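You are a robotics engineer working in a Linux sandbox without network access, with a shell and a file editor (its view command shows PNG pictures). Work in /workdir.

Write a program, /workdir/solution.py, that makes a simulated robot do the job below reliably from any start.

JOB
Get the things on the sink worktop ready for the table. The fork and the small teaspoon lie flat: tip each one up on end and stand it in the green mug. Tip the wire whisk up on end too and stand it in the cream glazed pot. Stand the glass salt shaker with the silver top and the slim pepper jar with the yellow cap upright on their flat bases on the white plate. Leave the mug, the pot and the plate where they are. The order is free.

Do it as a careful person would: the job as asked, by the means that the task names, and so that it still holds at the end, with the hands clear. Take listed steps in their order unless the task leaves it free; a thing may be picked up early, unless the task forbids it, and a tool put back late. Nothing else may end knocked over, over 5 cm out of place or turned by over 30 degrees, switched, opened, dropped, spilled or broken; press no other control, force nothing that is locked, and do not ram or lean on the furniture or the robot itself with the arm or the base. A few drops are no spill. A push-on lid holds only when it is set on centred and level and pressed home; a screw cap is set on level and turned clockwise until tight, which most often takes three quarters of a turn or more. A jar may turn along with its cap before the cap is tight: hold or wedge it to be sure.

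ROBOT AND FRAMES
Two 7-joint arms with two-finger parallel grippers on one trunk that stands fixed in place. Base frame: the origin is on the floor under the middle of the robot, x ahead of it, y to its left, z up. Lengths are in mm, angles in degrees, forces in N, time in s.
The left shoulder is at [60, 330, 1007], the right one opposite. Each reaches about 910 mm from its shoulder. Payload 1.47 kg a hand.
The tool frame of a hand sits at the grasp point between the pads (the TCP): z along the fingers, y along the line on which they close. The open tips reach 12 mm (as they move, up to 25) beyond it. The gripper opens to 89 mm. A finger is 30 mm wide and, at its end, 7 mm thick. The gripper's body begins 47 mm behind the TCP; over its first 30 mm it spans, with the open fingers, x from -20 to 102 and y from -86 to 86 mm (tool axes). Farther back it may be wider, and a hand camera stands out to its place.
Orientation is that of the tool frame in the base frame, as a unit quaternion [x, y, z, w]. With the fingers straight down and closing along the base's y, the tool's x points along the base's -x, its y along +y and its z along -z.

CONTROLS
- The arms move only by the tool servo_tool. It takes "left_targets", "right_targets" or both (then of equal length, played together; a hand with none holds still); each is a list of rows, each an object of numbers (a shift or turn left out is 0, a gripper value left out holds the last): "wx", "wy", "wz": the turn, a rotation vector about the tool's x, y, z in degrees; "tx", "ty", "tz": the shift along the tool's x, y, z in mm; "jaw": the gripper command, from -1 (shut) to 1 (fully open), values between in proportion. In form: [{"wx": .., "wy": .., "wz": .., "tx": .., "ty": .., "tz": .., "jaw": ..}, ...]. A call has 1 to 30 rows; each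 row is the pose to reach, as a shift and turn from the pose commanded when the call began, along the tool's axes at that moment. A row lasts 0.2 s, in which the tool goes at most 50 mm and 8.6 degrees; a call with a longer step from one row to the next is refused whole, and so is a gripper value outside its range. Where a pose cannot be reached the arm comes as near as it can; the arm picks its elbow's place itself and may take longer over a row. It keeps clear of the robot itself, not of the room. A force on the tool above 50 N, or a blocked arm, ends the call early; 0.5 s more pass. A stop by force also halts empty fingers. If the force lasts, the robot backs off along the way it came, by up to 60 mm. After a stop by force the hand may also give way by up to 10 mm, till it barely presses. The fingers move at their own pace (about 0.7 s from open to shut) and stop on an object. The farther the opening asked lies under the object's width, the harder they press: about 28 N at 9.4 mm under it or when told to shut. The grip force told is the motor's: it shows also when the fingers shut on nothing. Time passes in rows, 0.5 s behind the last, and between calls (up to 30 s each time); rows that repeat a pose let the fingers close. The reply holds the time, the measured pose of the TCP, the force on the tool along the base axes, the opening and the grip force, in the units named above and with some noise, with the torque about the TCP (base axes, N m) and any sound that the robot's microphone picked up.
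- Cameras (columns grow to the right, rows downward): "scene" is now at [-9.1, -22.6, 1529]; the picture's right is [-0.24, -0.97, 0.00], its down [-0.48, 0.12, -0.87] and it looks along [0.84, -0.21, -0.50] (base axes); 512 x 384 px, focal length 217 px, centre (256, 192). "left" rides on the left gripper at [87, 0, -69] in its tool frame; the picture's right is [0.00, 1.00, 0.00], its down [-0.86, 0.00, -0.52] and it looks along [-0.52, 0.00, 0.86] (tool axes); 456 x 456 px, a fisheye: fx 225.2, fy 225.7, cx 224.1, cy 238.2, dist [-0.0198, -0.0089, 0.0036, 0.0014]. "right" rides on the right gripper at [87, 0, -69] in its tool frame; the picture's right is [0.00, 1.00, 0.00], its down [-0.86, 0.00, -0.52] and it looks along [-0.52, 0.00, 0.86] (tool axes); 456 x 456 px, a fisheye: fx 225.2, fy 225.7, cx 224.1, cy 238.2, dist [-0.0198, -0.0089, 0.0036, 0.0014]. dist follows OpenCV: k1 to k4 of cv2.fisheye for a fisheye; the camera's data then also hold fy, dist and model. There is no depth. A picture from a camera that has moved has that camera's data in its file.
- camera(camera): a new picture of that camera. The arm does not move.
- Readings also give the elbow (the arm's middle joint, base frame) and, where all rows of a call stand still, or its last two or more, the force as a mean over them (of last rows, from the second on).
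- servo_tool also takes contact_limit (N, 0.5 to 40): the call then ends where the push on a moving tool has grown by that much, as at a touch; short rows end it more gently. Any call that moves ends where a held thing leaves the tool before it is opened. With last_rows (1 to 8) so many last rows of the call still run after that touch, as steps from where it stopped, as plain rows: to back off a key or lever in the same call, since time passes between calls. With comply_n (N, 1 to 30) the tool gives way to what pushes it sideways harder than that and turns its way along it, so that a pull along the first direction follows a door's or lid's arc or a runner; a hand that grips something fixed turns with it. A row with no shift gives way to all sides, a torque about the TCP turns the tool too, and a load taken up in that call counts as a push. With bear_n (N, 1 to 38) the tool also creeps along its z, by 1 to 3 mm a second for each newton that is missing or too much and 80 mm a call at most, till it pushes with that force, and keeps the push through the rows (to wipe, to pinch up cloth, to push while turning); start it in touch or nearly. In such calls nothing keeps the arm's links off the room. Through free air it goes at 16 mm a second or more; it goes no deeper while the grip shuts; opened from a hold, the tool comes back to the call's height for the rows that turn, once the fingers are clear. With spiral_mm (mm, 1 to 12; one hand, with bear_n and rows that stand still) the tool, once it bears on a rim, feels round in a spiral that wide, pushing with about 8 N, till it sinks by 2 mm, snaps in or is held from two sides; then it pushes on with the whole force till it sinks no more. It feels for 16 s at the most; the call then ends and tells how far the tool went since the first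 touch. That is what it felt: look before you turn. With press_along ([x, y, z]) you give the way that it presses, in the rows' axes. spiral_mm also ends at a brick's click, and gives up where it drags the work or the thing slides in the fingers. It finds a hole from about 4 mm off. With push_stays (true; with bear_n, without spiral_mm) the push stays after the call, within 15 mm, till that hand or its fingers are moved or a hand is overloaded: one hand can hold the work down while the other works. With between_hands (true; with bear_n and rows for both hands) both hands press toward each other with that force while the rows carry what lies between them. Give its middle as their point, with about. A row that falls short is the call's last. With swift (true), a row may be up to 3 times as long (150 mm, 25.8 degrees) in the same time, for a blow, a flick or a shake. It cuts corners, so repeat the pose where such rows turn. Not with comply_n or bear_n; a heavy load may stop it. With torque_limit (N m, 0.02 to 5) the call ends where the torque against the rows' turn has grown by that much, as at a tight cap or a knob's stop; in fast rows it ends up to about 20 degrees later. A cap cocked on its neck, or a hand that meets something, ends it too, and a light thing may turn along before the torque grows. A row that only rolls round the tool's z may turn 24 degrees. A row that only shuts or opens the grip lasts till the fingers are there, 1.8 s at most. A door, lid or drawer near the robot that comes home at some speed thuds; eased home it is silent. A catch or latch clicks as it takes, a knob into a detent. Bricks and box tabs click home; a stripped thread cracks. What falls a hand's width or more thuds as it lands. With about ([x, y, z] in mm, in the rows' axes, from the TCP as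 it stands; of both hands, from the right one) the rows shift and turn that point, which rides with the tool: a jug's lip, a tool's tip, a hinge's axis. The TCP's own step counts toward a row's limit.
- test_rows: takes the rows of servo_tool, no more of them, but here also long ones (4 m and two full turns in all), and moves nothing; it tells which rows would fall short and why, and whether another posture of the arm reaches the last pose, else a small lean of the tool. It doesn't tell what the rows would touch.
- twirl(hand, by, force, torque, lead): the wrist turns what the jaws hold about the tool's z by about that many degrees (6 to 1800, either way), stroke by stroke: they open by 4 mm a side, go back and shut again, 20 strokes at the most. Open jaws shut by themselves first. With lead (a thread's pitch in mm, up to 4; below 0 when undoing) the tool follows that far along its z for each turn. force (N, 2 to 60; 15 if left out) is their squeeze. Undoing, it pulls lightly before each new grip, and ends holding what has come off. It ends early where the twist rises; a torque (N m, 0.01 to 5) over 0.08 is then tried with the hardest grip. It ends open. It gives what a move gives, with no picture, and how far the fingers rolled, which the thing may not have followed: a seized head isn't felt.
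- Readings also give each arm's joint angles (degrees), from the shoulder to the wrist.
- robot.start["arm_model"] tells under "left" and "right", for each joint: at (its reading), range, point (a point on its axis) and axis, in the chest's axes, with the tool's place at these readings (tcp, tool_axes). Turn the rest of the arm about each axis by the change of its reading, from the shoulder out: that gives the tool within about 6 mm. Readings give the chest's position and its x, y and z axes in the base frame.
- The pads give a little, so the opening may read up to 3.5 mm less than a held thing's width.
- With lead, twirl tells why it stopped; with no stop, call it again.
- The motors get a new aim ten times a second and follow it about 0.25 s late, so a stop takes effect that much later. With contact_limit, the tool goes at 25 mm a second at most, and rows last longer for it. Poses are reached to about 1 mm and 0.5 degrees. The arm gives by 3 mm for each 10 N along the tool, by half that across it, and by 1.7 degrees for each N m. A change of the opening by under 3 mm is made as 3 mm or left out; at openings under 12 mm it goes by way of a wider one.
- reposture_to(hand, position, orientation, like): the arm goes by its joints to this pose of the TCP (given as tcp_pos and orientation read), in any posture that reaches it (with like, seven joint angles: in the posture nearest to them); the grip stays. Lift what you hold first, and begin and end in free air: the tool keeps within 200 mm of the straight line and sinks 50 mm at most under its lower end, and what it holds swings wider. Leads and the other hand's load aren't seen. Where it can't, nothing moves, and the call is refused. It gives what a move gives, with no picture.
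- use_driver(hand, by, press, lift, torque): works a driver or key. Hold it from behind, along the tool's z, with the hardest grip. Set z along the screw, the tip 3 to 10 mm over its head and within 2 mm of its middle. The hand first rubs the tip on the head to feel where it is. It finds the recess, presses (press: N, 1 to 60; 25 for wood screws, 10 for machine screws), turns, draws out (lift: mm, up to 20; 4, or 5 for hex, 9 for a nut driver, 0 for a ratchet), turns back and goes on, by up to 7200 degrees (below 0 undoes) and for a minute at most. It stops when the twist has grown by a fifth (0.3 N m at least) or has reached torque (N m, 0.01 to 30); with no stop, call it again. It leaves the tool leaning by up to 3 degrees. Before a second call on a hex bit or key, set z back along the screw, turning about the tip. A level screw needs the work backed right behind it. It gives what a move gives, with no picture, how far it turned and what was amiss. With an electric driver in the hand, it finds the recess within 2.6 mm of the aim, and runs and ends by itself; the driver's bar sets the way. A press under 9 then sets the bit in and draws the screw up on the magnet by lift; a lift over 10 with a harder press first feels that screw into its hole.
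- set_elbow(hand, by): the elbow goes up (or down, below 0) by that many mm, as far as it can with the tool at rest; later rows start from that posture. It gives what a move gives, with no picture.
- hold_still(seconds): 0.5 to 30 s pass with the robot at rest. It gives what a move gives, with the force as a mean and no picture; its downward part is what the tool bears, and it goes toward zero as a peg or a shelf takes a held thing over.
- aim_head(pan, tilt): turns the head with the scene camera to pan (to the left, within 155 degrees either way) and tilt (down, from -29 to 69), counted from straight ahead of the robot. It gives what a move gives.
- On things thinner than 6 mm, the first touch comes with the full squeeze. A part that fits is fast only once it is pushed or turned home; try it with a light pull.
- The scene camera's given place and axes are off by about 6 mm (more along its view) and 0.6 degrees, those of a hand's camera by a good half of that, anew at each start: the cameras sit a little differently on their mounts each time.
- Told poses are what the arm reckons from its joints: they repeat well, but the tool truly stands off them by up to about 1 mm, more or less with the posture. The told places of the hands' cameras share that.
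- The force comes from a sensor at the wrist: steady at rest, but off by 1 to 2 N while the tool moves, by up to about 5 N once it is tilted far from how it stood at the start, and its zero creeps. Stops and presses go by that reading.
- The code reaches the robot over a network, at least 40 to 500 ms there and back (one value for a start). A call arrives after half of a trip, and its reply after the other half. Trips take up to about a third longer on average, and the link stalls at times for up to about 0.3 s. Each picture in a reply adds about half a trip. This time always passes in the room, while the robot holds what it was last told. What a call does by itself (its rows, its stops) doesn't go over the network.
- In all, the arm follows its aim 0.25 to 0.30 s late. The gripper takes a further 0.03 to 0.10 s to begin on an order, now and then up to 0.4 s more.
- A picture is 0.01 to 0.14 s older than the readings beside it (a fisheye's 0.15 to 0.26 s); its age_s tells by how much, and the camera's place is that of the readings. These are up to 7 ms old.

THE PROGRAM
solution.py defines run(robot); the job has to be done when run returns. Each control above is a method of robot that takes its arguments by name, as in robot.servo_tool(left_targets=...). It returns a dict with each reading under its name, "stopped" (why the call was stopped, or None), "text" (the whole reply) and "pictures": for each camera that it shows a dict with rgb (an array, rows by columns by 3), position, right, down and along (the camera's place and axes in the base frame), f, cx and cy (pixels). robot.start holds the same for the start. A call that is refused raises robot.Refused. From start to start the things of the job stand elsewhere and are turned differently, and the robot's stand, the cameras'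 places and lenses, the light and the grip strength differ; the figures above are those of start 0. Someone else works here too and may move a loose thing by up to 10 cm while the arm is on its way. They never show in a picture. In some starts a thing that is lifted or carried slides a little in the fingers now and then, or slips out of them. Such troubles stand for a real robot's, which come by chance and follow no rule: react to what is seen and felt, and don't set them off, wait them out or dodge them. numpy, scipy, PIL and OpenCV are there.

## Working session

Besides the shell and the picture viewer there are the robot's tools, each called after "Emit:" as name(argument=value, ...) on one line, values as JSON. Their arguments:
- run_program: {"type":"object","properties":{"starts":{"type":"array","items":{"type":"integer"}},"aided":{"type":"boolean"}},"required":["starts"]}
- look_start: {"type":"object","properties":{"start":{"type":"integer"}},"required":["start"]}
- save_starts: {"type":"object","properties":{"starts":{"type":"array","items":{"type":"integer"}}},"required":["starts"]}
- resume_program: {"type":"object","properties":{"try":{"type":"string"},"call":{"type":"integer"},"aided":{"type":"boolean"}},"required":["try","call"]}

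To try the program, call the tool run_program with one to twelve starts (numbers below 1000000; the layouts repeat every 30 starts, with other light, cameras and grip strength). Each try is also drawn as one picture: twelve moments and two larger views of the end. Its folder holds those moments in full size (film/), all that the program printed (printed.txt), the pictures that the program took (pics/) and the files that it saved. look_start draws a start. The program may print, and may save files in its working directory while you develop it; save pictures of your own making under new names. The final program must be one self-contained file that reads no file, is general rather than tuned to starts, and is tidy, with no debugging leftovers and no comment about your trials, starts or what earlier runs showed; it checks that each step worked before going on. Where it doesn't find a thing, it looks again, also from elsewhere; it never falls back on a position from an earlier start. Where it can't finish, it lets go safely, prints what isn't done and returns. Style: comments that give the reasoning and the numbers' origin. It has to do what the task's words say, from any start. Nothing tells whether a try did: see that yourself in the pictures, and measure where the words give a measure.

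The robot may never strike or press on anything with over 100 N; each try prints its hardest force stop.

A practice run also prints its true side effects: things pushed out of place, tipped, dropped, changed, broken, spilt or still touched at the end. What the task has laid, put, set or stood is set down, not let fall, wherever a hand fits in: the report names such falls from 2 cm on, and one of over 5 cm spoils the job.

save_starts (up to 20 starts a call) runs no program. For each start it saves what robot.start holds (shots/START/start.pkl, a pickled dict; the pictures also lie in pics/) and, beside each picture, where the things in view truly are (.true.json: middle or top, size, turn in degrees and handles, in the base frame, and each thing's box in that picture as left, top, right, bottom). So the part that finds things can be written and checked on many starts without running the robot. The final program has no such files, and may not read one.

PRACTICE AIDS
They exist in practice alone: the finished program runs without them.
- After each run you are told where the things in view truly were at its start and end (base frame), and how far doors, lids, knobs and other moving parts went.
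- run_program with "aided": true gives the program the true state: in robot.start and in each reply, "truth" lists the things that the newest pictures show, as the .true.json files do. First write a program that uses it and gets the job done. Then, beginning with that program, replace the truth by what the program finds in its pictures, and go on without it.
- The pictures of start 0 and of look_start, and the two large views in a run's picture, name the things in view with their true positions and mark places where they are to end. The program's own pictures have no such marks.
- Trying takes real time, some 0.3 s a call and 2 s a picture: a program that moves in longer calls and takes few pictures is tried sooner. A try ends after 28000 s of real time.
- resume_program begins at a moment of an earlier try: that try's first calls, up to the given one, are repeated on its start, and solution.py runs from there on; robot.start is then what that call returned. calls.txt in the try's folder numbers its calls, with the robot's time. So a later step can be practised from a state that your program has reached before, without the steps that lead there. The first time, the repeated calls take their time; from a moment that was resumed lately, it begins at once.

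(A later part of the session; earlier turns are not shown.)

```bash
cd /workdir && ls -la . src dev && cat src/00_head.py src/10_arm.py
```

```text
.:
total 56
drwxr-xr-x  8 agent agent  4096 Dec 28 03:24 .
drwxr-xr-x 22 root  root   4096 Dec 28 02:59 ..
drwxr-xr-x  2 agent agent  4096 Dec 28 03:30 dev
drwxr-xr-x  2 agent agent  4096 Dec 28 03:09 pics
drwxr-xr-x  7 agent agent  4096 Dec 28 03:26 runs
drwxr-xr-x 32 agent agent  4096 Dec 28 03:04 shots
-rw-r--r--  1 agent agent 23790 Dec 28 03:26 solution.py
drwxr-xr-x  2 agent agent  4096 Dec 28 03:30 src
drwxr-xr-x  3 agent agent  4096 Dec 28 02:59 start0

dev:
total 6748
drwxr-xr-x 2 agent agent    4096 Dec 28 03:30 .
drwxr-xr-x 8 agent agent    4096 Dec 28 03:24 ..
-rw-r--r-- 1 agent agent    2540 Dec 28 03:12 base0.py
-rw-r--r-- 1 agent agent     146 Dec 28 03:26 build.py
-rw-r--r-- 1 agent agent    1281 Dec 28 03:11 cam.py
-rw-r--r-- 1 agent agent    1913 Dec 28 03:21 carve.py
-rw-r--r-- 1 agent agent     320 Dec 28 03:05 common.py
-rw-r--r-- 1 agent agent    2407 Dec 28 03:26 exp_shapes.py
-rw-r--r-- 1 agent agent 6839478 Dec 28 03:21 hull.pkl
-rw-r--r-- 1 agent agent     848 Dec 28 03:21 hullview.py
-rw-r--r-- 1 agent agent    2497 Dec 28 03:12 kin.py
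-rw-r--r-- 1 agent agent     148 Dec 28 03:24 lib.py
-rw-r--r-- 1 agent agent    1497 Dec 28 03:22 rect.py
-rw-r--r-- 1 agent agent    2094 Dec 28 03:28 shp.py
-rw-r--r-- 1 agent agent    2362 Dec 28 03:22 sph.py
-rw-r--r-- 1 agent agent    1071 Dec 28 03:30 t_plan.py
-rw-r--r-- 1 agent agent     776 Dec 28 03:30 truthscene.py
-rw-r--r-- 1 agent agent     965 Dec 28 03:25 wall.py

src:
total 60
drwxr-xr-x 2 agent agent  4096 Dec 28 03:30 .
drwxr-xr-x 8 agent agent  4096 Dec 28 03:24 ..
-rw-r--r-- 1 agent agent  2677 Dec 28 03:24 00_head.py
-rw-r--r-- 1 agent agent  6759 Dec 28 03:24 10_arm.py
-rw-r--r-- 1 agent agent  5051 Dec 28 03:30 20_things.py
-rw-r--r-- 1 agent agent  7848 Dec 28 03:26 30_room.py
-rw-r--r-- 1 agent agent  4099 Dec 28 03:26 40_rig.py
-rw-r--r-- 1 agent agent 13628 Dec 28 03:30 50_plan.py
"""Stand fork and teaspoon in the mug, the whisk in the pot, and salt and pepper on the plate.

Everything is in the base frame, in mm and (unless named otherwise) radians.
"""
import cv2
import numpy as np
from scipy.optimize import minimize
from scipy.spatial.transform import Rotation

HANDS = ("left", "right")
EX, EY, EZ = np.eye(3)
TOP = 910.0       # height of the worktop, a standard kitchen height; each pick confirms it by touch
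OPEN = 89.0       # the jaws' full opening


# --------------------------------------------------------------------------- small geometry

def unit(v):
    v = np.asarray(v, float)
    return v / np.maximum(np.linalg.norm(v, axis=-1, keepdims=True), 1e-9)


def turn(axis, angle):
    """Rotation matrices about one unit axis, for an array of angles."""
    k = np.cross(np.eye(3), axis)
    a = np.asarray(angle, float)[..., None, None]
    return np.eye(3) + np.sin(a) * k + (1 - np.cos(a)) * (k @ k)


def apply(rot, v):
    return (rot @ np.asarray(v, float)[..., None])[..., 0]


def inverse(rot):
    return np.swapaxes(rot, -1, -2)


def pose(pos, rot):
    """4x4 poses from (arrays of) positions and rotation matrices."""
    pos, rot = np.asarray(pos, float), np.asarray(rot, float)
    out = np.zeros(np.broadcast_shapes(pos.shape[:-1], rot.shape[:-2]) + (4, 4))
    out[..., :3, :3], out[..., :3, 3], out[..., 3, 3] = rot, pos, 1
    return out


def shifted(frame, by):
    return pose(frame[..., :3, 3] + by, frame[..., :3, :3])


def carried(frame, points):
    """Points (n, 3) given in a frame (or in an array of frames), in base coordinates."""
    return points @ inverse(frame[..., :3, :3]) + frame[..., None, :3, 3]


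def between(a, b, n):
    """n poses on the straight way from a (left out) to b."""
    t = np.arange(1, n + 1)[:, None] / n
    spin = Rotation.from_matrix(a[:3, :3].T @ b[:3, :3]).as_rotvec()
    return pose(a[:3, 3] + t * (b[:3, 3] - a[:3, 3]), a[:3, :3] @ Rotation.from_rotvec(t * spin).as_matrix())


def gap_between(a, b):
    """How far two poses lie apart: (mm, degrees)."""
    angle = Rotation.from_matrix(a[:3, :3].T @ b[:3, :3]).magnitude()
    return np.linalg.norm(a[:3, 3] - b[:3, 3]), np.degrees(angle)


def heading(angle):
    angle = np.asarray(angle, float)
    return np.stack([np.cos(angle), np.sin(angle), 0 * angle], -1)


def grid(*axes):
    """All combinations of the given values, one flat array for each."""
    return [a.ravel() for a in np.meshgrid(*axes, indexing="ij")]


def hand_turn(yaw, tilt):
    """Fingers tilted from straight down toward the heading yaw; the camera trails at tilt 0."""
    return turn(EZ, yaw) @ turn(EY, np.pi - np.asarray(tilt, float))


# --------------------------------------------------------------------------- the arms

# Balls that enclose an arm standing straight up, measured in side views of the robot:
# link, then x, y (outward) and z from the shoulder, then radius. The links zigzag well off their axes.
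ARM_BALLS = np.array([
    (1, 0, -75, 55, 58), (1, 0, -75, 110, 60), (1, 0, -5, 110, 58),
    (2, 0, 0, 170, 52), (2, 15, -10, 230, 52), (2, 52, -25, 293, 52), (2, 52, 20, 293, 50),
    (3, 52, 68, 293, 50), (3, 15, 78, 340, 48), (3, -22, 70, 388, 54), (3, -25, 5, 388, 56),
    (3, -25, 0, 445, 54), (4, -25, 0, 500, 54), (4, -25, 25, 555, 52), (4, -25, 45, 600, 46),
    (4, -25, 42, 636, 48), (5, -25, -22, 636, 48), (5, -65, -15, 636, 50), (5, -101, 0, 640, 52),
    (5, -101, 0, 690, 52)], float)
# The gripper's body and camera in the tool frame: x, y, z, radius.
BODY_BALLS = np.array([(0, 0, -150, 52), (0, 12, -114, 50), (0, -12, -114, 50), (0, 22, -73, 27),
                       (0, -22, -73, 27), (88, 0, -82, 28), (58, 0, -105, 18)], float)
# Joint ranges used, in degrees. They stay inside the true ones, since the servo swings the elbow
# far round when a joint nears its end; joint 4 is straight at 23 degrees.
JOINT_RANGE = np.radians([(-150, 150), (-60, 100), (-160, 160), (35, 155), (-163, 163), (-82, 155), (-165, 165)])


def tip_reach(width):
    """How far the tips stand beyond the TCP: a parabola through 12 mm when open and 25 at the most."""
    return 25.1 - (width - 20.0) ** 2 / 370.0


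def hand_balls(width):
    """Balls round the gripper at an opening: fingers 30 mm wide, 7 mm thick at the tip, then flaring."""
    y, z = width / 2, tip_reach(width)
    finger = np.array([(-11, y + 3.5, z - 4, 4), (0, y + 3.5, z - 4, 4), (11, y + 3.5, z - 4, 4),
                       (-8, y + 6, z - 16, 8), (8, y + 6, z - 16, 8), (-8, y + 7, z - 30, 8),
                       (8, y + 7, z - 30, 8), (0, y + 14, z - 48, 18), (0, 45 + 0.19 * width, -62, 25)])
    return np.vstack([BODY_BALLS, finger, finger * [1, -1, 1, 1]])


class Arm:
    """Kinematics of one arm, from the model that the robot tells."""

    def __init__(self, start, hand):
        model = start["arm_model"][hand]
        chest = pose(start["chest position"], np.array(start["chest axes"]).T)
        self.side = 1 if hand == "left" else -1
        self.points = carried(chest, np.array(model["point"]))
        self.axes = unit(np.array(model["axis"]) @ chest[:3, :3].T)
        tool = chest @ pose(model["tcp"], Rotation.from_matrix(np.array(model["tool_axes"]).T).as_matrix())
        # Restate the model at all joints zero, where the axes lie along z and y in turn.
        links = self.links(-np.radians(model["at"]))
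        self.points = np.array([carried(f, p[None])[0] for f, p in zip(links, self.points)])
        self.axes = np.array([f[:3, :3] @ a for f, a in zip(links, self.axes)])
        self.tool = links[6] @ tool
        self.shoulder = self.points[0]

    def links(self, q):
        frames, frame = [], np.eye(4)
        for i in range(7):
            rot = turn(self.axes[i], q[..., i])
            frame = frame @ pose(self.points[i] - rot @ self.points[i], rot)
            frames.append(frame)
        return frames

    def forward(self, q):
        return self.links(q)[6] @ self.tool

    def balls(self, q):
        """Centres of ARM_BALLS, and the tool's pose."""
        links = self.links(q)
        local = self.shoulder + ARM_BALLS[:, 1:4] * [1, self.side, 1]
        parts = [carried(links[k], local[ARM_BALLS[:, 0] == k]) for k in range(1, 6)]
        return np.concatenate(parts, -2), links[6] @ self.tool

    def solve(self, tools, step=5.0):
        """All postures for tool poses (n, 4, 4), with joint 7 tried every `step` degrees.

        With joint 7 given, the wrist's centre is known, and the rest follows in closed form.
        Returns the index of the pose for each posture, and the postures.
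        """
        sign = np.sign(self.axes[:, 1] + self.axes[:, 2])
        upper, fore = self.points[3] - self.shoulder, self.points[4] - self.points[3]
        index, t7 = grid(np.arange(len(tools)), np.radians(np.arange(-160, 161, step)))
        r6 = tools[index, :3, :3] @ self.tool[:3, :3].T @ turn(EZ, -t7)
        wrist = tools[index, :3, 3] - r6 @ (self.tool[:3, 3] - self.points[4]) - self.shoulder
        cos = ((wrist ** 2).sum(-1) - upper @ upper - fore @ fore) / (2 * np.linalg.norm(upper) * np.linalg.norm(fore))
        t4 = np.arctan2(upper[0], upper[2]) - np.arctan2(fore[0], fore[2]) + np.arccos(np.clip(cos, -1, 1))
        v, w = turn(EY, -t4) @ upper + fore, apply(inverse(r6), wrist)
        keep = (t4 > JOINT_RANGE[3, 0]) & (np.abs(w[:, 1]) < np.abs(v[:, 0]))
        index, t7, r6, t4, v, w = (a[keep] for a in (index, t7, r6, t4, v, w))
        found = []
        roll = np.arcsin(-w[:, 1] / v[:, 0])
        for t5 in (roll, np.pi - roll):
            t6 = np.arctan2(v[:, 0] * np.cos(t5), v[:, 2]) - np.arctan2(w[:, 0], w[:, 2])
            r3 = r6 @ turn(EY, -t6) @ turn(EZ, -t5) @ turn(EY, -t4)
            t1, t3 = np.arctan2(r3[:, 1, 2], r3[:, 0, 2]), np.arctan2(r3[:, 2, 1], -r3[:, 2, 0])
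            t2 = np.arccos(np.clip(r3[:, 2, 2], -1, 1))
            found.append(np.stack([t1, t2, t3, t4, t5, t6, t7], -1))
            found.append(np.stack([t1 + np.pi, -t2, t3 + np.pi, t4, t5, t6, t7], -1))
        q = (np.concatenate(found) * sign + np.pi) % (2 * np.pi) - np.pi
        keep = joint_room(q) > 0
        return np.tile(index, 4)[keep], q[keep]

    def follow(self, q, tools):
        """The postures that the servo takes along tool poses: it moves the joints as little as it can.

        Returns None where the way leaves the arm's reach or the joint ranges.
        """
        path = []
        for goal in tools:
            for _ in range(6):
                links = self.links(q)
                now = links[6] @ self.tool
                error = np.r_[(goal[:3, 3] - now[:3, 3]) / 300,
                              Rotation.from_matrix(goal[:3, :3] @ now[:3, :3].T).as_rotvec()]
                if np.linalg.norm(error) < 1e-3:
                    break
                frames = np.array(links)
                axes = apply(frames[:, :3, :3], self.axes)
                lever = now[:3, 3] - apply(frames[:, :3, :3], self.points) - frames[:, :3, 3]
                jac = np.hstack([np.cross(axes, lever) / 300, axes]).T
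                q = q + jac.T @ np.linalg.solve(jac @ jac.T + 1e-4 * np.eye(6), error)
            else:
                return None
            if joint_room(q) < -np.radians(3):
                return None
            path.append(q)


def joint_room(q):
    return np.minimum(q - JOINT_RANGE[:, 0], JOINT_RANGE[:, 1] - q).min(-1)
```

```bash
cd /workdir && cat src/20_things.py src/30_room.py src/40_rig.py
```

```text
# --------------------------------------------------------------------------- the things

class Vessel:
    """Mug, pot or plate: round, with its outer and inner radius, its rim's and its floor's height."""

    def __init__(self, name, outer, inner, rim, floor):
        self.name, self.outer, self.inner, self.rim, self.floor = name, outer, inner, TOP + rim, TOP + floor


class Item:
    """A loose thing, described as it lies: x runs to the end that will be its foot, z is up.

    The profile's rows are x, half the width there, and the height of the centre line.
    """

    def __init__(self, name, vessel, profile, grips, thick, round_=False, stands=False):
        self.name, self.vessel, self.grips, self.thick = name, vessel, grips, thick
        self.round, self.stands = round_, stands
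        self.profile = np.array(profile, float)
        self.ends = self.profile[[0, -1], 0]
        # The line on which it stands runs from the foot to the point 80 mm up, where it meets a mug's rim.
        self.foot = self.centre_line(self.ends[1])
        self.up = unit(self.centre_line(self.ends[1] - 80) - self.foot)
        x = np.linspace(self.ends[0] + 6, self.ends[1] - 6, int(np.ptp(self.ends) / 22) + 2)
        self.balls = np.c_[self.centre_line(x), np.maximum(self.half_width(x), 6)]

    def half_width(self, x):
        return np.interp(x, self.profile[:, 0], self.profile[:, 1])

    def centre_line(self, x):
        x = np.asarray(x, float)
        return np.stack([x, 0 * x, np.interp(x, self.profile[:, 0], self.profile[:, 2])], -1)

    def skin(self):
        """Points on its surface: both edges of a flat thing, rings round a round one."""
        x = np.linspace(*self.ends, 40)
        angle = np.arange(0, 2 * np.pi, np.pi / 4 if self.round else np.pi)
        ring = np.stack([0 * angle, np.cos(angle), np.sin(angle)], -1)
        return (self.centre_line(x)[:, None] + self.half_width(x)[:, None, None] * ring).reshape(-1, 3)

    def rods(self, frame):
        """The thing as an obstacle: a rod for each third of its length."""
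        cuts = np.linspace(*self.ends, 4)
        rods = []
        for a, b in zip(cuts[:-1], cuts[1:]):
            radius = self.half_width(np.linspace(a, b, 6)).max()
            inset = 0.4 * radius
            ends = carried(frame, self.centre_line([a + inset, b - inset]))
            rods.append(np.r_[ends.ravel(), radius])
        return rods


# All sizes were measured in close pictures from above and from the side.
MUG = Vessel("mug", outer=43, inner=39, rim=80, floor=7)
POT = Vessel("pot", outer=107, inner=84, rim=215, floor=10)
PLATE = Vessel("plate", outer=101, inner=58, rim=20, floor=6)
# Cutlery and whisk go in head first, held near the handle's end, so the hand stays above the rim.
SPOON = Item("teaspoon", MUG, [(-70, 3, 1.5), (-66, 4.5, 1.5), (-45, 4, 2), (-20, 3.2, 7), (10, 2.2, 13), (24, 2.2, 13),
                               (28, 5, 12), (35, 11, 11), (48, 14, 10), (60, 11.5, 10), (67, 6, 10), (70, 0, 10)],
             grips=(-36, -46), thick=7)
FORK = Item("fork", MUG, [(-97, 3, 3), (-92, 5.5, 2), (-60, 5, 4), (-20, 3.3, 9), (5, 2.5, 13), (15, 3.5, 12),
                          (25, 8, 10), (33, 11.5, 7), (50, 12.3, 2), (65, 12, 2), (80, 11.6, 10), (97, 11, 22)],
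            grips=(-48, -32, -62), thick=9)
WHISK = Item("whisk", POT, [(-145, 4, 9.5), (-134, 4, 10), (-133, 10.3, 10), (-19, 10.3, 17.6), (-18, 4, 17.7),
                            (10, 8, 19.5), (40, 17, 21.5), (70, 24, 23.5), (95, 27, 25), (120, 24, 26.7),
                            (138, 13, 28), (145, 0, 28.4)],
             grips=(-108, -118, -98), thick=21, round_=True)
SALT = Item("salt shaker", PLATE, [(-44, 5, 17), (-40, 11, 17), (-34, 15, 17.5), (-22, 15, 18), (-10, 17.5, 18.5),
                                   (20, 20, 20), (44, 21, 21)],
            grips=(-18,), thick=35, round_=True, stands=True)
PEPPER = Item("pepper jar", PLATE, [(-52, 19.5, 21.5), (-34, 19.5, 21.5), (-33, 17, 21.5), (-28, 17, 21.5),
                                    (-22, 21.5, 21.5), (51, 21.5, 21.5)],
              grips=(-14,), thick=43, round_=True, stands=True)
ITEMS = (SPOON, FORK, WHISK, SALT, PEPPER)
VESSELS = (MUG, POT, PLATE)


def lying(xy, yaw, z=TOP):
    """The frame of a thing that lies flat with its foot toward yaw."""
    xy = np.asarray(xy, float)
    return pose(np.concatenate([xy, z + 0 * xy[..., :1]], -1), turn(EZ, yaw))


def erect(item, yaw):
    """Rotations that stand a thing on its foot; what was its upper side then looks away from yaw."""
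    return turn(EZ, np.asarray(yaw) + np.pi) @ turn(EY, np.arctan2(-item.up[0], item.up[2]))


def standing(item, xy, yaw=0.0, z=TOP):
    """The frame of a shaker that stands on its base at xy."""
    xy, rot = np.asarray(xy, float), erect(item, yaw)
    return pose(np.concatenate([xy, z + 0 * xy[..., :1]], -1) - apply(rot, item.foot), rot)


def is_upright(item, frame):
    return (frame[:3, :3] @ item.up)[2] > 0.5


def foot_of(item, frame):
    return carried(frame, item.foot[None])[..., 0, :]


# --------------------------------------------------------------------------- the room

DEPTH = 610.0     # the worktop from its front edge to its back edge
FREE_LENGTH = 620.0   # from the worktop's end to the sink's rim
FENCE_GAP = 35.0  # the fence's posts stand 40 mm behind the worktop; 5 mm allow for error


class Room:
    """What the arm has to keep clear of.

    The worktop's frame has its origin at the free front corner, x toward the fence, y toward the sink.
    """

    def __init__(self, worktop, drums=(), rods=()):
        self.worktop = worktop
        tap = carried(worktop, np.array([[480.0, 910.0, 0.0]]))[0]
        # Upright drums (x, y, radius, top): the tap with its spout, the robot's neck and head, and
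        # the room beside each shoulder, where a laden table may stand.
        fixed = [(tap[0], tap[1], 150, 1300), (-40, 0, 120, 1650), (-50, 850, 380, 1100), (-50, -850, 380, 1100)]
        self.drums = np.array(fixed + list(drums), np.float32)
        # Rods with round ends: both ends and the radius.
        self.rods = np.array(list(rods), np.float32).reshape(-1, 7)

    def on_top(self, points):
        """How far points lie inside the free part of the worktop, seen from above."""
        local = (points - self.worktop[:3, 3]) @ self.worktop[:3, :3]
        x, y = local[..., 0], local[..., 1]
        return np.minimum(np.minimum(x, DEPTH - x), np.minimum(y, FREE_LENGTH - y))

    def clearance(self, centres, radii, top=True):
        """The smallest gap of each set of balls (..., n, 3) to the room."""
        p = centres.astype(np.float32)
        x, y, z = p[..., 0], p[..., 1], p[..., 2]
        gap = DEPTH + FENCE_GAP - (p - self.worktop[:3, 3]) @ self.worktop[:3, 0]
        if top:
            gap = np.minimum(gap, z - TOP)
        for cx, cy, radius, height in self.drums:
            out, over = np.hypot(x - cx, y - cy) - radius, z - height
            inside = np.minimum(np.maximum(out, over), 0)
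            gap = np.minimum(gap, np.hypot(np.maximum(out, 0), np.maximum(over, 0)) + inside)
        for rod in self.rods:
            gap = np.minimum(gap, rod_distance(p, rod[:3], rod[3:6]) - rod[6])
        return (gap - radii).min(-1)


def rod_distance(points, a, b):
    d, along = points - a, b - a
    t = np.clip(d @ along / (along @ along + 1e-6), 0, 1)
    d = d - t[..., None] * along
    return np.sqrt(np.einsum("...i,...i", d, d))


def arm_rods(arm, q):
    """A resting arm as a few rods, for the other one to keep clear of."""
    centres, tool = arm.balls(q)
    hand = carried(tool, np.array([(0, 0, -150), (0, 0, -40), (88, 0, -82), (0, 60, -20), (0, -60, -20)], float))
    pairs = [(centres[0], centres[1], 62), (centres[2], centres[5], 58), (centres[5], centres[7], 52),
             (centres[7], centres[9], 56), (centres[10], centres[16], 58), (centres[15], centres[18], 54),
             (centres[18], hand[0], 54), (hand[0], hand[1], 60), (hand[0], hand[2], 32), (hand[3], hand[4], 42)]
    return [np.r_[a, b, r] for a, b, r in pairs]


# --------------------------------------------------------------------------- free moves

class Body:
    """An arm with its jaws at some opening and, perhaps, a load (balls in the tool frame)."""

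    def __init__(self, arm, room, width, load=None):
        self.arm, self.room, self.load = arm, room, load
        self.hand = hand_balls(width)

    def arm_clearance(self, q):
        centres, tool = self.arm.balls(q)
        return self._arm_clearance(centres, tool)

    def _arm_clearance(self, centres, tool):
        gap = self.room.clearance(centres, ARM_BALLS[:, 4])
        # The camera can fold back onto the arm's own links up to the forearm.
        camera = carried(tool, BODY_BALLS[5:6, :3])
        own = np.linalg.norm(centres[..., :15, :] - camera, axis=-1) - ARM_BALLS[:15, 4] - BODY_BALLS[5, 3]
        return np.minimum(gap, own.min(-1))

    def hand_clearance(self, tools, touching=False):
        """With `touching`, the fingers may reach the worktop; the gripper's body never may."""
        centres = carried(tools, self.hand[:, :3])
        gap = self.room.clearance(centres, self.hand[:, 3], top=not touching)
        big = self.hand[:, 3] > 15
        return np.minimum(gap, (centres[..., big, 2] - self.hand[big, 3] - TOP).min(-1))

    def clearance(self, q):
        """The smallest gap of arm, hand and load, and the tool's pose."""
        centres, tool = self.arm.balls(q)
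        gap = np.minimum(self._arm_clearance(centres, tool), self.hand_clearance(tool))
        if self.load is not None:
            load = carried(tool, self.load[:, :3])
            gap = np.minimum(gap, self.room.clearance(load, self.load[:, 3]))
            own = np.linalg.norm(load[..., None, :] - centres[..., None, :16, :], axis=-1)
            gap = np.minimum(gap, (own - self.load[:, 3:] - ARM_BALLS[:16, 4]).min((-1, -2)))
        return gap, tool


def find_route(body, start, goal, upright=None, seed=0):
    """Postures to pass through, joined by straight lines in joint space; None if no way is found.

    Two via points are moved about by the cross-entropy method until the way is short and clear.
    A load is kept over the worktop, and the tool's axis `upright`, if given, near the vertical.
    """
    wanted, least = 30.0, 12.0
    ends = body.clearance(np.array([start, goal]))[0]
    weight = np.array([1, 1, 0.8, 0.8, 0.4, 0.4, 0.3])

    def judge(ways, steps):
        t = (np.arange(steps) + 0.5)[:, None] / steps
        q = (ways[:, :-1, None] + t * np.diff(ways, axis=1)[:, :, None]).reshape(len(ways), -1, 7)
        gap, tool = body.clearance(q)
        # Next to an end that is itself tight, the gap need only grow as the arm leaves it.
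        eased = np.minimum(ends[0] + 25 * np.linalg.norm(q - start, axis=-1),
                           ends[1] + 25 * np.linalg.norm(q - goal, axis=-1)) - 3
        fault = np.maximum(np.minimum(least, eased) - gap, 0).max(1)
        cost = np.linalg.norm(np.diff(ways, axis=1) * weight, axis=-1).sum(1)
        cost += 0.05 * np.maximum(np.minimum(wanted, eased) - gap, 0).max(1)
        if body.load is not None:
            middle = carried(tool, body.load[:, :3].mean(0)[None])[..., 0, :]
            cost += 0.02 * np.maximum(40 - body.room.on_top(middle), 0).mean(1)
            cost += 0.004 * (middle[..., 2] - TOP).mean(1)
        if upright is not None:
            tilt = np.degrees(np.arccos(np.clip(apply(tool[..., :3, :3], upright)[..., 2], -1, 1))).max(1)
            cost += 0.03 * tilt
            fault = np.maximum(fault, tilt - 25)
        return cost + 0.3 * fault + 2 * (fault > 0), fault

    def is_clear(way):
        steps = int(np.abs(np.diff(way, axis=0)).max() / 0.015) + 2
        return judge(way[None], steps)[1][0] <= 0

    straight = np.array([start, goal])
    if is_clear(straight) and (body.load is None or np.abs(goal - start).max() < 0.3):
        return straight
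    rng = np.random.default_rng(seed)
    for spread, steps in ((0.2, 8), (0.45, 12), (0.8, 16)):
        mean = start + np.array([[1 / 3], [2 / 3]]) * (goal - start)
        sigma, best = np.full((2, 7), spread), mean
        for _ in range(14):
            # Half of the scatter moves both via points together, which lifts a whole stretch.
            via = mean + sigma * (rng.normal(size=(90, 2, 7)) + rng.normal(size=(90, 1, 7))) / np.sqrt(2)
            via[0] = best
            via = np.clip(via, *JOINT_RANGE.T)
            ways = np.concatenate([np.broadcast_to(start, (90, 1, 7)), via, np.broadcast_to(goal, (90, 1, 7))], 1)
            order = np.argsort(judge(ways, steps)[0])[:14]
            best, mean = via[order[0]], via[order].mean(0)
            sigma = 0.4 * sigma + 0.6 * via[order].std(0) + 0.005
        for way in ways[order[:5]]:
            if is_clear(way):
                return way
    return None


# --------------------------------------------------------------------------- driving the robot

class Setback(Exception):
    """A step did not go as planned; the job looks again and tries anew."""


class Rig:
    """The robot's controls, with poses as 4x4 matrices and the last readings at hand."""

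    def __init__(self, robot):
        self.robot = robot
        self.now = dict(robot.start)
        self.arms = {hand: Arm(robot.start, hand) for hand in HANDS}

    def _note(self, reply):
        self.now.update(reply)
        return reply["stopped"]

    def joints(self, hand):
        return np.radians(self.now[hand + "_joint angles"])

    def tool(self, hand):
        return pose(self.now[hand + "_tcp_pos"], Rotation.from_quat(self.now[hand + "_orientation"]).as_matrix())

    def width(self, hand):
        return self.now[hand + "_grip_width"]

    def force(self, hand):
        return np.array(self.now[hand + "_contact_force"])

    def rest(self, seconds=0.5):
        self._note(self.robot.hold_still(seconds=seconds))

    def jaws(self, hand, width):
        """Sets the opening; 0 shuts with the full grip. Repeated rows let the fingers settle."""
        row = {"jaw": float(np.clip(2 * width / OPEN - 1, -1, 1))}
        return self._note(self.robot.servo_tool(**{hand + "_targets": [row] * 3}))

    def line(self, hand, goal, step=20.0, touch=None):
        """Moves straight to a pose by `step` mm a row; with `touch` (N) it ends at a contact.

        Returns why it stopped early, or None.
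        """
        limit = {} if touch is None else {"contact_limit": touch}
        while True:
            here = self.tool(hand)
            shift = here[:3, :3].T @ (goal[:3, 3] - here[:3, 3])
            spin = Rotation.from_matrix(here[:3, :3].T @ goal[:3, :3]).as_rotvec(degrees=True)
            count = int(max(np.linalg.norm(shift) / step, np.linalg.norm(spin) / 5)) + 1
            rows = [dict(zip(("tx", "ty", "tz", "wx", "wy", "wz"), (np.r_[shift, spin] * k / count).tolist()))
                    for k in range(1, min(count, 30) + 1)]
            stopped = self._note(self.robot.servo_tool(**{hand + "_targets": rows}, **limit))
            if stopped or count <= 30:
                return stopped
            if np.linalg.norm(self.tool(hand)[:3, 3] - here[:3, 3]) < 10 * step * (np.linalg.norm(spin) < 150):
                return "the arm fell short"

    def swing(self, hand, goal, splits=2):
        """Moves straight in joint space; a move that the robot refuses is tried in halves."""
        tool = self.arms[hand].forward(goal)
        try:
            stopped = self._note(self.robot.reposture_to(
                hand=hand, position=tool[:3, 3].tolist(), like=np.degrees(goal).tolist(),
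                orientation=Rotation.from_matrix(tool[:3, :3]).as_quat().tolist()))
        except self.robot.Refused as refusal:
            if splits == 0:
                raise Setback(f"the {hand} arm refused a move: {refusal}")
            self.swing(hand, (self.joints(hand) + goal) / 2, splits - 1)
            return self.swing(hand, goal, splits - 1)
        if stopped:
            raise Setback(stopped)

    def travel(self, hand, way):
        """Follows a route in legs so short that the robot has no cause to seek a way of its own."""
        arm = self.arms[hand]
        t = np.linspace(0, 1, 9)[:, None]
        for a, b in zip(way[:-1], way[1:]):
            for legs in range(1, 6):
                stops = a + np.linspace(0, 1, legs + 1)[:, None] * (b - a)
                tcp = arm.forward(stops[:-1, None] + t * (b - a) / legs)[..., :3, 3]
                astray = np.linalg.norm(tcp - (tcp[:, :1] + t * (tcp[:, -1:] - tcp[:, :1])), axis=-1).max()
                sunk = (np.minimum(tcp[:, 0, 2], tcp[:, -1, 2]) - tcp[..., 2].min(1)).max()
                if astray < 100 and sunk < 25:     # half of what reposture_to allows itself
                    break
            for stop in stops[1:]:
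                self.swing(hand, stop)

    def picture(self, camera):
        return self.robot.camera(camera=camera)["pictures"][camera]
```

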